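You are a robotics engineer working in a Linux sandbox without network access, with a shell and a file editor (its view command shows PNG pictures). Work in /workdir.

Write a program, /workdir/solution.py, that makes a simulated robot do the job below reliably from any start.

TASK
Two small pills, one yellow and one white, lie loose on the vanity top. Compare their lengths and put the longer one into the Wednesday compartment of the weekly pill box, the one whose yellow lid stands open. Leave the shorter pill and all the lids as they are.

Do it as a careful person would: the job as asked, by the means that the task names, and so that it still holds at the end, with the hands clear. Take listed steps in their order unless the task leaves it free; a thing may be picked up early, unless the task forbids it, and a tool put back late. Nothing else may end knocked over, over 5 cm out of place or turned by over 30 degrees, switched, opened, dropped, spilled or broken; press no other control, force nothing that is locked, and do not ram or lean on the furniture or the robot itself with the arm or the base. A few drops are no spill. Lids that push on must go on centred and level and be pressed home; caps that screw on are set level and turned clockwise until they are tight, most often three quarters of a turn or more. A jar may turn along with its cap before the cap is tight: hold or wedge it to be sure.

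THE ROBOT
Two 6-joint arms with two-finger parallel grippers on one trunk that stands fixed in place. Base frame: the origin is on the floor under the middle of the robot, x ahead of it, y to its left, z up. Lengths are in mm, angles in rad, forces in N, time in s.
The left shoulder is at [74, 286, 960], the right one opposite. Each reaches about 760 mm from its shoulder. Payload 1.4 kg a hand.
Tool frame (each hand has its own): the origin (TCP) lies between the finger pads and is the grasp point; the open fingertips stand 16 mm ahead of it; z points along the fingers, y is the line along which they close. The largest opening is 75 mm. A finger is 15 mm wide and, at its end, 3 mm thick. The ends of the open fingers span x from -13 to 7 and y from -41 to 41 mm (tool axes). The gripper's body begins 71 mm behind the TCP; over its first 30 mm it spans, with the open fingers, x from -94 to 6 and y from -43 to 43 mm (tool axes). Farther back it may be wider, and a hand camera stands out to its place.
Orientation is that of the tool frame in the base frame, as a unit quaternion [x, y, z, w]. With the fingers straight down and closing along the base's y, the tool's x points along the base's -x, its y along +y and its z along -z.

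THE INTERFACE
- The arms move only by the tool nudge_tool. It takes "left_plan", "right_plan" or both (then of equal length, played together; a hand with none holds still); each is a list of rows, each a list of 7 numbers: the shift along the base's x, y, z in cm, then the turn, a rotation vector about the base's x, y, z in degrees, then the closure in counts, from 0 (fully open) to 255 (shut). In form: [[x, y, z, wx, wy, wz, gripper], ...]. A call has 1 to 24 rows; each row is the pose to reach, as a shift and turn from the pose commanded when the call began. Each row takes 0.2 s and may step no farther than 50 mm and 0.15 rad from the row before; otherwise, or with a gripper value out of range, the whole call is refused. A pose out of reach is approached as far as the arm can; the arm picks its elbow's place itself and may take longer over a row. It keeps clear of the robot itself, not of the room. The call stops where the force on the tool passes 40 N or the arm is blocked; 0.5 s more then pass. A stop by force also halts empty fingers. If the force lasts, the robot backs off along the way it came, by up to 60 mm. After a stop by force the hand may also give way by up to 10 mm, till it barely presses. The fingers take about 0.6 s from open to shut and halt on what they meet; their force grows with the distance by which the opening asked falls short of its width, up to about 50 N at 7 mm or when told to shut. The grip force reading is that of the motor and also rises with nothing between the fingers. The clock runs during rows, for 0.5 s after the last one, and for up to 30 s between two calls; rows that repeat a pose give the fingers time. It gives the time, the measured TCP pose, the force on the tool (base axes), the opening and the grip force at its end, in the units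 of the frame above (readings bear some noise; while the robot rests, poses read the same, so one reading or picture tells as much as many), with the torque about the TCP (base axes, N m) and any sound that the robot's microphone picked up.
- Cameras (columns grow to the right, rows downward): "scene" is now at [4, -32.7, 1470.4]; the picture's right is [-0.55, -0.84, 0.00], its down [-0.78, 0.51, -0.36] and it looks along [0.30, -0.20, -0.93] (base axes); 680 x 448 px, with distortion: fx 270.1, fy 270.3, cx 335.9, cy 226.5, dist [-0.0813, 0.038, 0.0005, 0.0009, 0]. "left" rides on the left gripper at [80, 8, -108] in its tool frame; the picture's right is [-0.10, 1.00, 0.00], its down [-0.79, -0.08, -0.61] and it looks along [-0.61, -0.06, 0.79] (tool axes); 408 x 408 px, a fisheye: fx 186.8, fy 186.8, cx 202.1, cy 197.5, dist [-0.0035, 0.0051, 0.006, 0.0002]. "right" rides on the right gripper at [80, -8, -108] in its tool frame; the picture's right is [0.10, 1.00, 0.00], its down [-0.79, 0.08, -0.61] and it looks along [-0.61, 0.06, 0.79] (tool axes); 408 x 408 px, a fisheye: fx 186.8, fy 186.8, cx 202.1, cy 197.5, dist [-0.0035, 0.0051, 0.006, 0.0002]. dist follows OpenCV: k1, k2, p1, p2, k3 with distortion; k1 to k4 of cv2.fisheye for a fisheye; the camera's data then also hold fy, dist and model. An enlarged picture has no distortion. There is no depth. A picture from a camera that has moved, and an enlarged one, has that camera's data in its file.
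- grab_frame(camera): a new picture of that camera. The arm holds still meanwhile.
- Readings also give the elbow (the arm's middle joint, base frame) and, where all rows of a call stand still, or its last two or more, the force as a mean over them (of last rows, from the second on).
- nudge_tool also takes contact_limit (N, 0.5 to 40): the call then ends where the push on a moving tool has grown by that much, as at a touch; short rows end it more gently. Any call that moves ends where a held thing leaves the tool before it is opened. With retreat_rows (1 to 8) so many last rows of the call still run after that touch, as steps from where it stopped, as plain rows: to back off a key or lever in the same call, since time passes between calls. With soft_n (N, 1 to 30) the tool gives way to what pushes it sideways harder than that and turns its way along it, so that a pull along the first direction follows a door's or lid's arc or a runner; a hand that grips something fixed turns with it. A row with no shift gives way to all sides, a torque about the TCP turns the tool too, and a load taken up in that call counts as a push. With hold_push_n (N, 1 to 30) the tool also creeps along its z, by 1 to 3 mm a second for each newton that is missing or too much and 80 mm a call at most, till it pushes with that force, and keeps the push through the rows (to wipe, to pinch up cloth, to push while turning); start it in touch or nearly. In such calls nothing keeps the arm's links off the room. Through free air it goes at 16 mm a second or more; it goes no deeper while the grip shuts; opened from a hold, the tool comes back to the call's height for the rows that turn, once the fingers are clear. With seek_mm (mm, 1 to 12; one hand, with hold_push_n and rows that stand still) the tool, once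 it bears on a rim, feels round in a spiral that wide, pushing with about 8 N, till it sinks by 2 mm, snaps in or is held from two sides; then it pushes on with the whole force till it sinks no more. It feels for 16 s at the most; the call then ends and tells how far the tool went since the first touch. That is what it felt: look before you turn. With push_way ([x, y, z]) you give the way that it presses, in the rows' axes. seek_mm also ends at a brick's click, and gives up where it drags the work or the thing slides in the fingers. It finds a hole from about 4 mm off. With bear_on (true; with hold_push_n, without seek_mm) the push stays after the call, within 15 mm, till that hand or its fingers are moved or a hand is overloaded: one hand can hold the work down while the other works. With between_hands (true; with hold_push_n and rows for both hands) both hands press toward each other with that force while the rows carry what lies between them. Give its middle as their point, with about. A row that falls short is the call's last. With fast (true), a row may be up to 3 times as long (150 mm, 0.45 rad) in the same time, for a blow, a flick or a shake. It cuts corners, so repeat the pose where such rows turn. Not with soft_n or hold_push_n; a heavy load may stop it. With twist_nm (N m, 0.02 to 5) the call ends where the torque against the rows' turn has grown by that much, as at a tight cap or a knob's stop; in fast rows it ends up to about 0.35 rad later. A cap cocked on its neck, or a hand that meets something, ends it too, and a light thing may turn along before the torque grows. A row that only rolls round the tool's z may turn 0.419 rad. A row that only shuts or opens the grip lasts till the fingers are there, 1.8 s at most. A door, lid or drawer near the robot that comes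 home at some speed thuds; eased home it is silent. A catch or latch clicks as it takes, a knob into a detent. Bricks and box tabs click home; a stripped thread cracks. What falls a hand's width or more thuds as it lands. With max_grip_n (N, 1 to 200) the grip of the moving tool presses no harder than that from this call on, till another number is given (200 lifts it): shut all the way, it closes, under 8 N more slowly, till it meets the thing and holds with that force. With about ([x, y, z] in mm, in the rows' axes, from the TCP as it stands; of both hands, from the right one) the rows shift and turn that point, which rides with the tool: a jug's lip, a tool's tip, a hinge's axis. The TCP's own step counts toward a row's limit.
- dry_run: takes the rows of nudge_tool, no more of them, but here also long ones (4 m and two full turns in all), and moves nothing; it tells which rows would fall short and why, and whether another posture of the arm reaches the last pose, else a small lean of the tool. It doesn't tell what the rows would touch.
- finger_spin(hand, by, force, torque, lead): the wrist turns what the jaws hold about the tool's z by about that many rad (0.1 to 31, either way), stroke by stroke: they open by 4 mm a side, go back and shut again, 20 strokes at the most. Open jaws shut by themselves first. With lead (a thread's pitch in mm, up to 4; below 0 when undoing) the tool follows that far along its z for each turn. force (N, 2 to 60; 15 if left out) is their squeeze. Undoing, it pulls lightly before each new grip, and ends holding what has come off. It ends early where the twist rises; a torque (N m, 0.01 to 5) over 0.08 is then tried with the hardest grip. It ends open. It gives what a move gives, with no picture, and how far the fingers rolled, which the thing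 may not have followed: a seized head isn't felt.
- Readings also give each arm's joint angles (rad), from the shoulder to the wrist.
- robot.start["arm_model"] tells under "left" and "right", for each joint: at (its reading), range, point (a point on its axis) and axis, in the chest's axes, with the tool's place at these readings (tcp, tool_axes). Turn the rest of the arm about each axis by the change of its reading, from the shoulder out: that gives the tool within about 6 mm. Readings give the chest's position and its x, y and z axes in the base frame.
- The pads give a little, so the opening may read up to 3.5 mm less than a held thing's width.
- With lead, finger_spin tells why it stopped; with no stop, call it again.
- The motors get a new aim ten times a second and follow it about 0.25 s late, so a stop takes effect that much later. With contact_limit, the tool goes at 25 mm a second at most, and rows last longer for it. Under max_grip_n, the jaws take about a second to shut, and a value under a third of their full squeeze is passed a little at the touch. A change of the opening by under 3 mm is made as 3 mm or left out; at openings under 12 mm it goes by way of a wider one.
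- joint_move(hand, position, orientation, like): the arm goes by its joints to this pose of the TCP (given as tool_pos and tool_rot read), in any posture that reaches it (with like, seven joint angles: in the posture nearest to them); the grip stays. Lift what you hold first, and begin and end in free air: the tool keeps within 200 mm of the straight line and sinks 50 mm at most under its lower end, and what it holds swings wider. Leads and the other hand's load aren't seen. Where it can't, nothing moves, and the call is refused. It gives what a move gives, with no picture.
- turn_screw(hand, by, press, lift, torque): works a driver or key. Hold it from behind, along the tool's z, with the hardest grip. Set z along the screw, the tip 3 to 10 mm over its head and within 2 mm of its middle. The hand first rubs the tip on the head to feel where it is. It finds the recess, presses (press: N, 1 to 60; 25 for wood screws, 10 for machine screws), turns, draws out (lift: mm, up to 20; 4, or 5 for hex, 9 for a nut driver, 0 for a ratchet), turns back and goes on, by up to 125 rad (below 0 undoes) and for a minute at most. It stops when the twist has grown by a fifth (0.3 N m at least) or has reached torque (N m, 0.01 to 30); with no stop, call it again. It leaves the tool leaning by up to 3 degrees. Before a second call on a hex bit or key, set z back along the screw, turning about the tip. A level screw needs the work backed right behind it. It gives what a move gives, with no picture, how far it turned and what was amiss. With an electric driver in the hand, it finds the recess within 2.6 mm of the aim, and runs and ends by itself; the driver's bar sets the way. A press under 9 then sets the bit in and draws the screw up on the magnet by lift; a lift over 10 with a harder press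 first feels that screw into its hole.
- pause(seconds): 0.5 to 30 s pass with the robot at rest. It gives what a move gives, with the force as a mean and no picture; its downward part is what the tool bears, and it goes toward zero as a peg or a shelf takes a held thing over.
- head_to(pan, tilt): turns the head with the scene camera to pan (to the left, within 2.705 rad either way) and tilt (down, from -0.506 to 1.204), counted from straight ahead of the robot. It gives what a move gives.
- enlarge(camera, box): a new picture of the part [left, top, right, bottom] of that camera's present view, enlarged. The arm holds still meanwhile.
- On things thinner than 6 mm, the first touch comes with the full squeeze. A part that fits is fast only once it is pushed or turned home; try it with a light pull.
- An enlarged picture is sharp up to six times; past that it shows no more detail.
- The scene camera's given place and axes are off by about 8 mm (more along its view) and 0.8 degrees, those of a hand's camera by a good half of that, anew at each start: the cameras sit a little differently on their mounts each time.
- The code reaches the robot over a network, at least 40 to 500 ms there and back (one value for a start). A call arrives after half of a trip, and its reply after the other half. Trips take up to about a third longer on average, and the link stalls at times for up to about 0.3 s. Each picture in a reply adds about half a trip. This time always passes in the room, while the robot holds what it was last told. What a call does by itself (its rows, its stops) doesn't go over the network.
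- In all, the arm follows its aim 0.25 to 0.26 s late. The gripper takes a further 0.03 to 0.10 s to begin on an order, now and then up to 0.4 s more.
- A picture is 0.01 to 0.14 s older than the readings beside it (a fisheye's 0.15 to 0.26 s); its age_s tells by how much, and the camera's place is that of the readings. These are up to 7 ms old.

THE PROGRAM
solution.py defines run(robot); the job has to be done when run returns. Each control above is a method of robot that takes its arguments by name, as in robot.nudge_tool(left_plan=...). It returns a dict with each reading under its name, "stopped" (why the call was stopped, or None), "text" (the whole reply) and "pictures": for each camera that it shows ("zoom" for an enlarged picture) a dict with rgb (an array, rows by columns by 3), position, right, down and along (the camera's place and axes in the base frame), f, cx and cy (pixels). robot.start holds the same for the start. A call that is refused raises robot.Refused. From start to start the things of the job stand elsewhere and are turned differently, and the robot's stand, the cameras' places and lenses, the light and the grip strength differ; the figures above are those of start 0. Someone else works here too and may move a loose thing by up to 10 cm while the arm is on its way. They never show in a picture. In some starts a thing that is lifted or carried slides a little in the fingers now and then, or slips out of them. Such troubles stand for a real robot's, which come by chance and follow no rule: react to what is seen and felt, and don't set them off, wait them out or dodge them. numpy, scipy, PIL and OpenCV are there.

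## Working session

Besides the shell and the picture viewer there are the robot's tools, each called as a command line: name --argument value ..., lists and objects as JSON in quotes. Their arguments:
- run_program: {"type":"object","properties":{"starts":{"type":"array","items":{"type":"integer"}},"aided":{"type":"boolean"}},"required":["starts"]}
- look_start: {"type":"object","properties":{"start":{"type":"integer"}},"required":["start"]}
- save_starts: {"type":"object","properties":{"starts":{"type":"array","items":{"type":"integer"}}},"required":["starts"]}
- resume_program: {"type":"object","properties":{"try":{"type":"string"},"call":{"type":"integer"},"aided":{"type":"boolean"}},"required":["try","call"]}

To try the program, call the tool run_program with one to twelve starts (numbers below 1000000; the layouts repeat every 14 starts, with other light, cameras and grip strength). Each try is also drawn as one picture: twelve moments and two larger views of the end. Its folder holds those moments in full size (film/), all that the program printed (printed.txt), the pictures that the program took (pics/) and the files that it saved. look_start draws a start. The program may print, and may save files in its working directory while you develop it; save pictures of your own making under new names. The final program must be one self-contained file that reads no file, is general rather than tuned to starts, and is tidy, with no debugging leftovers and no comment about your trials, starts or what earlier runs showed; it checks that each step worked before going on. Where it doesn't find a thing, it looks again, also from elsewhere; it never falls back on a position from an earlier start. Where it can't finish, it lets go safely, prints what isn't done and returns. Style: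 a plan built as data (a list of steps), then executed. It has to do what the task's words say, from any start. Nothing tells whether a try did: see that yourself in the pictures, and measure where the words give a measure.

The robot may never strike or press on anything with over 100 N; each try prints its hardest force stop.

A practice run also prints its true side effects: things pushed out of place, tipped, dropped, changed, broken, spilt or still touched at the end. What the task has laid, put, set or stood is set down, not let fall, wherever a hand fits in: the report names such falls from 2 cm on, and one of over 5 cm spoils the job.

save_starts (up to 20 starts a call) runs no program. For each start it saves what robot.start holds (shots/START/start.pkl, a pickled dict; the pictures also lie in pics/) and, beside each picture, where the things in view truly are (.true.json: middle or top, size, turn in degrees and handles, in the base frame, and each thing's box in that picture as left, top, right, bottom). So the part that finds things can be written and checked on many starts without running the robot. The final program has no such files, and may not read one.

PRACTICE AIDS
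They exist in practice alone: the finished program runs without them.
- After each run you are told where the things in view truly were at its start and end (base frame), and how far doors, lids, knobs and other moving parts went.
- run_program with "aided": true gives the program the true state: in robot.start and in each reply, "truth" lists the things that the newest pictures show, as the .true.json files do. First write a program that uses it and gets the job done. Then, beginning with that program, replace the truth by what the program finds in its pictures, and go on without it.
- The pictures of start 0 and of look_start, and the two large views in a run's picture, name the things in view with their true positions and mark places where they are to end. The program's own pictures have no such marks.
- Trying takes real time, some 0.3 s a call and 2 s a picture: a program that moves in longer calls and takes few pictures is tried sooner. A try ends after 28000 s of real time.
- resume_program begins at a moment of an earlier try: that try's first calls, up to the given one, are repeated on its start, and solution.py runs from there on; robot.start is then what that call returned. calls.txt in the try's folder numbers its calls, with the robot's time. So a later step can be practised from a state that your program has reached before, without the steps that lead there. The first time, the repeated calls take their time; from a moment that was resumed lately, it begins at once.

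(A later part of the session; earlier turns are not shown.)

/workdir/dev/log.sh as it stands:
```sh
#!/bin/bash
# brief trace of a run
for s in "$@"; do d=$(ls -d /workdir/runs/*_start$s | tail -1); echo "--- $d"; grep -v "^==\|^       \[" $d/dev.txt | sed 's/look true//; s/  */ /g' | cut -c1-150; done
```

run_program --starts '[39,43,44,48,49,54,55]'

```text
start 39: the program ran to its end; ended at 149 s after 61 calls; force stops 0; side effects: none; picture: runs/022_start39/film.png
truly, at the start (base frame, mm): Wednesday well top [498.0, -131.0, 802.0], turned 105.0 degrees; Wednesday lid middle [466.0, -139.0, 842.0], turned to 120.0 degrees (shut 0.0, open 125.0); Monday lid middle [512.0, -181.0, 824.0], turned to -0.0 degrees (shut 0.0, open 125.0); Tuesday lid middle [505.0, -156.0, 824.0], turned to -0.0 degrees (shut 0.0, open 125.0); nail brush middle [610.0, -345.0, 817.0], turned -88.0 degrees; Thursday lid middle [492.0, -106.0, 824.0], turned to -0.0 degrees (shut 0.0, open 125.0); pill box middle [491.0, -106.0, 811.0], turned 105.0 degrees; Friday lid middle [485.0, -80.0, 824.0], turned to -0.0 degrees (shut 0.0, open 125.0); Saturday lid middle [479.0, -55.0, 824.0], turned to -0.0 degrees (shut 0.0, open 125.0); Sunday lid middle [472.0, -30.0, 824.0], turned to -0.0 degrees (shut 0.0, open 125.0); toothbrush middle [668.0, -265.0, 808.0], turned -1.0 degrees; dental drawer middle [499.0, -423.0, 650.0], slid to 0.0 (shut 0.0, open 380.0); toothbrush middle [673.0, -225.0, 808.0], turned -14.0 degrees; comb middle [640.0, -534.0, 802.0], turned -3.0 degrees; hairbrush middle [667.0, -465.0, 820.0], turned -8.0 degrees
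truly, at the end (base frame, mm): fish oil capsule middle [497.0, -132.0, 807.0], turned 20.0 degrees; Wednesday well top [498.0, -132.0, 802.0], turned 105.0 degrees; vitamin tablet middle [409.0, -153.0, 802.0], turned -96.0 degrees; Wednesday lid middle [466.0, -140.0, 842.0], turned to 120.0 degrees (shut 0.0, open 125.0); Monday lid middle [512.0, -182.0, 824.0], turned to -0.0 degrees (shut 0.0, open 125.0); Tuesday lid middle [505.0, -156.0, 824.0], turned to -0.0 degrees (shut 0.0, open 125.0); nail brush middle [610.0, -345.0, 817.0], turned -88.0 degrees
truly, parts that move: Wednesday lid turns from 0 (shut) to 125 (open) degrees: 120 at the start, 120 to 120 on the way, 120 at the end; Monday lid turns from 0 (shut) to 125 (open) degrees: -0 at the start, -0 to -0 on the way, -0 at the end; Tuesday lid turns from 0 (shut) to 125 (open) degrees: -0 at the start, -0 to -0 on the way, -0 at the end; Thursday lid turns from 0 (shut) to 125 (open) degrees: -0 at the start, -0 to -0 on the way, -0 at the end; Friday lid turns from 0 (shut) to 125 (open) degrees: -0 at the start, -0 to -0 on the way, 0 at the end; Saturday lid turns from 0 (shut) to 125 (open) degrees: -0 at the start, -0 to -0 on the way, 0 at the end; Sunday lid turns from 0 (shut) to 125 (open) degrees: -0 at the start, -0 to -0 on the way, 0 at the end; dental drawer slides from 0 (shut) to 380 (open) mm: 0 at the start, 0 to 0 on the way, 0 at the end
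the yellow pill is 15 mm long, the white pill is 8 mm long
done: the yellow pill is in the Wednesday well

start 43: the program ran to its end; ended at 157 s after 64 calls; force stops 0; side effects: none; picture: runs/022_start43/film.png
truly, at the start (base frame, mm): Wednesday well top [438.0, -4.0, 802.0], turned 33.0 degrees; Wednesday lid middle [420.0, 24.0, 842.0], turned to 120.0 degrees (shut 0.0, open 125.0); Monday lid middle [395.0, -33.0, 824.0], turned to -0.0 degrees (shut 0.0, open 125.0); Tuesday lid middle [417.0, -19.0, 824.0], turned to -0.0 degrees (shut 0.0, open 125.0); Thursday lid middle [460.0, 10.0, 824.0], turned to -0.0 degrees (shut 0.0, open 125.0); pill box middle [460.0, 10.0, 811.0], turned 33.0 degrees; Friday lid middle [482.0, 24.0, 824.0], turned to -0.0 degrees (shut 0.0, open 125.0); Saturday lid middle [504.0, 38.0, 824.0], turned to -0.0 degrees (shut 0.0, open 125.0); Sunday lid middle [526.0, 52.0, 824.0], turned to -0.0 degrees (shut 0.0, open 125.0)
truly, at the end (base frame, mm): fish oil capsule middle [434.0, -2.0, 807.0], turned 128.0 degrees; Wednesday well top [437.0, -4.0, 802.0], turned 34.0 degrees; vitamin tablet middle [455.0, -81.0, 802.0], turned -86.0 degrees; Monday lid middle [394.0, -34.0, 824.0], turned to -0.0 degrees (shut 0.0, open 125.0)
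truly, parts that move: Wednesday lid turns from 0 (shut) to 125 (open) degrees: 120 at the start, 120 to 120 on the way, 120 at the end; Monday lid turns from 0 (shut) to 125 (open) degrees: -0 at the start, -0 to -0 on the way, -0 at the end; Tuesday lid turns from 0 (shut) to 125 (open) degrees: -0 at the start, -0 to -0 on the way, -0 at the end; Thursday lid turns from 0 (shut) to 125 (open) degrees: -0 at the start, -0 to -0 on the way, -0 at the end; Friday lid turns from 0 (shut) to 125 (open) degrees: -0 at the start, -0 to -0 on the way, -0 at the end; Saturday lid turns from 0 (shut) to 125 (open) degrees: -0 at the start, -0 to -0 on the way, -0 at the end; Sunday lid turns from 0 (shut) to 125 (open) degrees: -0 at the start, -0 to -0 on the way, -0 at the end; dental drawer slides from 0 (shut) to 380 (open) mm: 0 at the start, 0 to 0 on the way, 0 at the end
the white pill is 8 mm long, the yellow pill is 15 mm long
done: the yellow pill is in the Wednesday well

start 44: the program ran to its end; ended at 167 s after 69 calls; force stops 0; side effects: none; picture: runs/022_start44/film.png
truly, at the start (base frame, mm): Wednesday well top [441.0, -31.0, 802.0], turned 0.0 degrees; Monday lid middle [389.0, -32.0, 824.0], turned to -0.0 degrees (shut 0.0, open 125.0); Wednesday lid middle [441.0, 2.0, 842.0], turned to 120.0 degrees (shut 0.0, open 125.0); Tuesday lid middle [415.0, -32.0, 824.0], turned to -0.0 degrees (shut 0.0, open 125.0); Thursday lid middle [467.0, -31.0, 824.0], turned to -0.0 degrees (shut 0.0, open 125.0); pill box middle [467.0, -30.0, 811.0], turned 0.0 degrees; Friday lid middle [493.0, -31.0, 824.0], turned to -0.0 degrees (shut 0.0, open 125.0); Saturday lid middle [519.0, -31.0, 824.0], turned to -0.0 degrees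 (shut 0.0, open 125.0); Sunday lid middle [545.0, -31.0, 824.0], turned to -0.0 degrees (shut 0.0, open 125.0); nail brush middle [617.0, -303.0, 817.0], turned -86.0 degrees; sponge middle [636.0, -53.0, 816.0]; toothbrush middle [673.0, -222.0, 808.0], turned 1.0 degrees; toothbrush middle [676.0, -182.0, 808.0], turned -12.0 degrees
truly, at the end (base frame, mm): fish oil capsule middle [440.0, -33.0, 807.0], turned 90.0 degrees; Wednesday well top [441.0, -31.0, 802.0], turned 0.0 degrees; vitamin tablet middle [410.0, -116.0, 802.0], turned -94.0 degrees; nail brush middle [617.0, -303.0, 817.0], turned -86.0 degrees; Monday lid middle [389.0, -32.0, 824.0], turned to -0.0 degrees (shut 0.0, open 125.0); dental drawer middle [509.0, -385.0, 650.0], slid to 0.0 (shut 0.0, open 380.0); Tuesday lid middle [415.0, -32.0, 824.0], turned to -0.0 degrees (shut 0.0, open 125.0)
truly, parts that move: Monday lid turns from 0 (shut) to 125 (open) degrees: -0 at the start, -0 to -0 on the way, -0 at the end; Wednesday lid turns from 0 (shut) to 125 (open) degrees: 120 at the start, 120 to 120 on the way, 120 at the end; Tuesday lid turns from 0 (shut) to 125 (open) degrees: -0 at the start, -0 to -0 on the way, -0 at the end; Thursday lid turns from 0 (shut) to 125 (open) degrees: -0 at the start, -0 to -0 on the way, -0 at the end; Friday lid turns from 0 (shut) to 125 (open) degrees: -0 at the start, -0 to -0 on the way, -0 at the end; Saturday lid turns from 0 (shut) to 125 (open) degrees: -0 at the start, -0 to -0 on the way, -0 at the end; Sunday lid turns from 0 (shut) to 125 (open) degrees: -0 at the start, -0 to -0 on the way, -0 at the end; dental drawer slides from 0 (shut) to 380 (open) mm: 0 at the start, 0 to 0 on the way, 0 at the end
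the white pill is 8 mm long, the yellow pill is 16 mm long
done: the yellow pill is in the Wednesday well

start 48: the program ran to its end; ended at 152 s after 61 calls; force stops 0; side effects: none; picture: runs/022_start48/film.png
truly, at the start (base frame, mm): Wednesday well top [473.0, -1.0, 802.0], turned 73.0 degrees; Wednesday lid middle [442.0, 8.0, 842.0], turned to 120.0 degrees (shut 0.0, open 125.0); Thursday lid middle [482.0, 23.0, 824.0], turned to -0.0 degrees (shut 0.0, open 125.0); Friday lid middle [490.0, 48.0, 824.0], turned to -0.0 degrees (shut 0.0, open 125.0); Monday lid middle [459.0, -51.0, 824.0], turned to -0.0 degrees (shut 0.0, open 125.0); Saturday lid middle [497.0, 73.0, 824.0], turned to -0.0 degrees (shut 0.0, open 125.0); Tuesday lid middle [467.0, -26.0, 824.0], turned to -0.0 degrees (shut 0.0, open 125.0); Sunday lid middle [505.0, 98.0, 824.0], turned to -0.0 degrees (shut 0.0, open 125.0); pill box middle [481.0, 23.0, 811.0], turned 73.0 degrees; nail brush middle [623.0, -284.0, 817.0], turned -81.0 degrees; toothbrush middle [671.0, -198.0, 808.0], turned 6.0 degrees; toothbrush middle [670.0, -158.0, 808.0], turned -7.0 degrees; sponge middle [617.0, -34.0, 816.0]; grooming drawer middle [511.0, 113.0, 650.0], slid to 0.0 (shut 0.0, open 380.0); dental drawer middle [524.0, -377.0, 650.0], slid to 0.0 (shut 0.0, open 380.0)
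truly, at the end (base frame, mm): fish oil capsule middle [471.0, 1.0, 807.0], turned -25.0 degrees; Wednesday well top [474.0, -1.0, 802.0], turned 73.0 degrees; vitamin tablet middle [399.0, -120.0, 802.0], turned -89.0 degrees
truly, parts that move: Wednesday lid turns from 0 (shut) to 125 (open) degrees: 120 at the start, 120 to 120 on the way, 120 at the end; Thursday lid turns from 0 (shut) to 125 (open) degrees: -0 at the start, -0 to -0 on the way, -0 at the end; Friday lid turns from 0 (shut) to 125 (open) degrees: -0 at the start, -0 to -0 on the way, -0 at the end; Monday lid turns from 0 (shut) to 125 (open) degrees: -0 at the start, -0 to -0 on the way, -0 at the end; Saturday lid turns from 0 (shut) to 125 (open) degrees: -0 at the start, -0 to -0 on the way, -0 at the end; Tuesday lid turns from 0 (shut) to 125 (open) degrees: -0 at the start, -0 to -0 on the way, -0 at the end; Sunday lid turns from 0 (shut) to 125 (open) degrees: -0 at the start, -0 to -0 on the way, -0 at the end; grooming drawer slides from 0 (shut) to 380 (open) mm: 0 at the start, 0 to 0 on the way, 0 at the end
the white pill is 8 mm long, the yellow pill is 16 mm long
done: the yellow pill is in the Wednesday well

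start 49: the program ran to its end; ended at 190 s after 70 calls; force stops 0; side effects: none; picture: runs/022_start49/film.png
truly, at the start (base frame, mm): Wednesday well top [600.0, -31.0, 802.0], turned 115.0 degrees; Wednesday lid middle [570.0, -45.0, 842.0], turned to 120.0 degrees (shut 0.0, open 125.0); Sunday lid middle [557.0, 64.0, 824.0], turned to -0.0 degrees (shut 0.0, open 125.0); Saturday lid middle [568.0, 40.0, 824.0], turned to -0.0 degrees (shut 0.0, open 125.0); Friday lid middle [579.0, 16.0, 824.0], turned to -0.0 degrees (shut 0.0, open 125.0); Thursday lid middle [590.0, -7.0, 824.0], turned to -0.0 degrees (shut 0.0, open 125.0); pill box middle [589.0, -8.0, 811.0], turned 115.0 degrees; Tuesday lid middle [612.0, -54.0, 824.0], turned to -0.0 degrees (shut 0.0, open 125.0); Monday lid middle [623.0, -78.0, 824.0], turned to -0.0 degrees (shut 0.0, open 125.0)
truly, at the end (base frame, mm): fish oil capsule middle [604.0, -26.0, 807.0], turned -47.0 degrees; Wednesday well top [600.0, -31.0, 802.0], turned 115.0 degrees
truly, parts that move: Wednesday lid turns from 0 (shut) to 125 (open) degrees: 120 at the start, 120 to 121.5 on the way, 121.5 at the end; Sunday lid turns from 0 (shut) to 125 (open) degrees: -0 at the start, -0 to -0 on the way, -0 at the end; Saturday lid turns from 0 (shut) to 125 (open) degrees: -0 at the start, -0 to -0 on the way, -0 at the end; Friday lid turns from 0 (shut) to 125 (open) degrees: -0 at the start, -0 to -0 on the way, -0 at the end; Thursday lid turns from 0 (shut) to 125 (open) degrees: -0 at the start, -0 to -0 on the way, -0 at the end; Tuesday lid turns from 0 (shut) to 125 (open) degrees: -0 at the start, -0 to -0 on the way, -0 at the end; Monday lid turns from 0 (shut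) to 125 (open) degrees: -0 at the start, -0 to -0 on the way, -0 at the end; grooming drawer slides from 0 (shut) to 380 (open) mm: 0 at the start, 0 to 0 on the way, 0 at the end
the white pill is 8 mm long, the yellow pill is 16 mm long
done: the yellow pill is in the Wednesday well

start 54: the program ran to its end; ended at 170 s after 66 calls; force stops 0; side effects: none; picture: runs/022_start54/film.png
truly, at the start (base frame, mm): Wednesday well top [445.0, 46.0, 802.0], turned -92.0 degrees; Sunday lid middle [441.0, -58.0, 824.0], turned to -0.0 degrees (shut 0.0, open 125.0); Monday lid middle [446.0, 98.0, 824.0], turned to -0.0 degrees (shut 0.0, open 125.0); Tuesday lid middle [445.0, 72.0, 824.0], turned to -0.0 degrees (shut 0.0, open 125.0); Saturday lid middle [442.0, -32.0, 824.0], turned to -0.0 degrees (shut 0.0, open 125.0); Thursday lid middle [443.0, 20.0, 824.0], turned to -0.0 degrees (shut 0.0, open 125.0); Friday lid middle [443.0, -6.0, 824.0], turned to -0.0 degrees (shut 0.0, open 125.0); Wednesday lid middle [478.0, 45.0, 842.0], turned to 120.0 degrees (shut 0.0, open 125.0); pill box middle [444.0, 20.0, 811.0], turned -92.0 degrees; nail brush middle [677.0, -231.0, 817.0], turned -76.0 degrees; sponge middle [652.0, 17.0, 816.0]
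truly, at the end (base frame, mm): fish oil capsule middle [445.0, 46.0, 807.0], turned 179.0 degrees; Wednesday well top [445.0, 46.0, 802.0], turned -92.0 degrees; Monday lid middle [446.0, 98.0, 824.0], turned to -0.0 degrees (shut 0.0, open 125.0); vitamin tablet middle [441.0, -85.0, 802.0], turned -84.0 degrees; Tuesday lid middle [445.0, 72.0, 824.0], turned to -0.0 degrees (shut 0.0, open 125.0)
truly, parts that move: Sunday lid turns from 0 (shut) to 125 (open) degrees: -0 at the start, -0 to -0 on the way, -0 at the end; Monday lid turns from 0 (shut) to 125 (open) degrees: -0 at the start, -0 to -0 on the way, -0 at the end; Tuesday lid turns from 0 (shut) to 125 (open) degrees: -0 at the start, -0 to -0 on the way, -0 at the end; Saturday lid turns from 0 (shut) to 125 (open) degrees: -0 at the start, -0 to -0 on the way, -0 at the end; Thursday lid turns from 0 (shut) to 125 (open) degrees: -0 at the start, -0 to -0 on the way, -0 at the end; Friday lid turns from 0 (shut) to 125 (open) degrees: -0 at the start, -0 to -0 on the way, -0 at the end; Wednesday lid turns from 0 (shut) to 125 (open) degrees: 120 at the start, 120 to 120 on the way, 120 at the end; dental drawer slides from 0 (shut) to 380 (open) mm: 0 at the start, 0 to 0 on the way, 0 at the end
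the white pill is 8 mm long, the yellow pill is 15 mm long
done: the yellow pill is in the Wednesday well

start 55: the program ran to its end; ended at 138 s after 59 calls; force stops 0; side effects: none; picture: runs/022_start55/film.png
truly, at the start (base frame, mm): Wednesday well top [511.0, 56.0, 802.0], turned -97.0 degrees; Monday lid middle [517.0, 108.0, 824.0], turned to -0.0 degrees (shut 0.0, open 125.0); Tuesday lid middle [514.0, 82.0, 824.0], turned to -0.0 degrees (shut 0.0, open 125.0); Thursday lid middle [507.0, 30.0, 824.0], turned to -0.0 degrees (shut 0.0, open 125.0); Sunday lid middle [497.0, -47.0, 824.0], turned to -0.0 degrees (shut 0.0, open 125.0); Wednesday lid middle [544.0, 52.0, 842.0], turned to 120.0 degrees (shut 0.0, open 125.0); Friday lid middle [504.0, 5.0, 824.0], turned to -0.0 degrees (shut 0.0, open 125.0); pill box middle [508.0, 30.0, 811.0], turned -97.0 degrees; Saturday lid middle [501.0, -21.0, 824.0], turned to -0.0 degrees (shut 0.0, open 125.0); sponge middle [677.0, 19.0, 816.0]
truly, at the end (base frame, mm): fish oil capsule middle [510.0, 56.0, 807.0], turned -7.0 degrees; Wednesday well top [511.0, 56.0, 802.0], turned -97.0 degrees; Monday lid middle [517.0, 107.0, 824.0], turned to -0.0 degrees (shut 0.0, open 125.0); Tuesday lid middle [514.0, 82.0, 824.0], turned to -0.0 degrees (shut 0.0, open 125.0)
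truly, parts that move: Monday lid turns from 0 (shut) to 125 (open) degrees: -0 at the start, -0 to -0 on the way, -0 at the end; Tuesday lid turns from 0 (shut) to 125 (open) degrees: -0 at the start, -0 to -0 on the way, -0 at the end; Thursday lid turns from 0 (shut) to 125 (open) degrees: -0 at the start, -0 to -0 on the way, -0 at the end; Sunday lid turns from 0 (shut) to 125 (open) degrees: -0 at the start, -0 to -0 on the way, -0 at the end; Wednesday lid turns from 0 (shut) to 125 (open) degrees: 120 at the start, 120 to 120 on the way, 120 at the end; Friday lid turns from 0 (shut) to 125 (open) degrees: -0 at the start, -0 to -0 on the way, -0 at the end; Saturday lid turns from 0 (shut) to 125 (open) degrees: -0 at the start, -0 to -0 on the way, -0 at the end; grooming drawer slides from 0 (shut) to 380 (open) mm: 0 at the start, 0 to 0 on the way, 0 at the end
the yellow pill is 15 mm long, the white pill is 9 mm long
done: the yellow pill is in the Wednesday well
```

```bash
cd /workdir; dev/log.sh 49; for s in 39 43 44 48 54 55; do grep -c SETBACK runs/022_start$s/dev.txt; grep "!#" runs/022_start$s/dev.txt; done
```

```text
--- /workdir/runs/022_start49
 box [600.7 -42. ] 115.0 ['w [489.1 -8.4 803. ] h83 8.4x7.7', 'y [497.4 215. 803. ] h57 15.8x8.0'] head [ 1. -0.1 -1.1]
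 left hold [497.4 215. 800. ] [-123.4 0. 0. ] in box [121.7 0. 0. ] gap 8.0 open 16.0 score 15.2
 tips [-6. 3.3 1.3]
 #25 grip 16.0 -> 16.1 0.1
 #26 [494.5 204. 882.8] miss [ -1.7 -10.6 -0.8] 4.4 vs [ 10.8 -3.6 -82.8] gap 16.1 box -
 #30 [496.3 214.6 830.4] miss [-0. -0.4 -0. ] 0.1 vs [ 1. 0.7 -30.4] gap 16.1 box -
 #32 [497. 214.8 813.5] miss [-0.1 0.2 -0. ] 0.3 vs [ -0.2 0.2 -13.5] gap 16.1 box -
 #36 [498.1 214.5 813.5] miss [ 0.1 -0.1 -0.2] 0.1 vs [ -0.5 -1. -13.5] gap 16.1 box -
 #40 [496.9 215.1 814.1] miss [0. 0.1 0.1] 0.5 vs [ -0.4 0.5 -14.1] gap 16.1 box -
 #43 [496.6 214.4 814.4] miss [ 0.1 -0.2 0.2] 0.1 vs [ 0.4 0.3 -14.4] gap 16.1 box -
 left hold [496.9 214.5 800. ] [-117.2 0. 0. ] in box [127.8 0. 0. ] gap 8.0 open 16.0 score 15.1
 #45 [497.6 214.5 801.1] miss [0.4 0.3 0.3] 0.5 vs [-0.4 -0.7 -1.1] gap 16.1 box -
 #46 grip 0.0 -> 6.7 10.7
 #50 [538.5 108.9 820.8] miss [-1.5 1.9 -0.3] 0.9 vs [139.5 29.6 -79.9] gap 6.7
 #53 [592.2 -43. 846.9] miss [-3.5 0.7 -2.5] 0.7 vs [-12.5 -1.2 -28.8] gap 6.7
 #55 [594.6 -46.5 839.3] miss [-1.5 -2.1 -0.1] 1.0 vs [-12.3 -2.9 -20.3] gap 6.4 box [601.3 -42.8] 115.0
 #58 [596.2 -46.1 830.1] miss [ 0.5 0.3 -0.2] 0.1 vs [ -7.1 0.3 -11.4] gap 6.4 box [601.4 -42.8] 115.0
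 left hold [598.7 -44.3 817. ] [115. 30. -16.] in box [ -0. 30. -16.] gap 6.4 open 10.4 score -3.0
 #60 [599.1 -43.6 816.9] miss [0.8 0.5 0.5] 0.2 vs [0.4 0.7 0.1] gap 6.4 box [601.9 -43.5] 115.0
 #61 grip 10.4 -> 10.3 0.1
 #67 [552.6 -35. 901.5] miss [-1. -1.4 -0.2] 0.6 vs [ 196.4 -163.6 -101.5] gap 10.3 box [600.5 -42.1] 114.9
0
0
0
0
0
0
```

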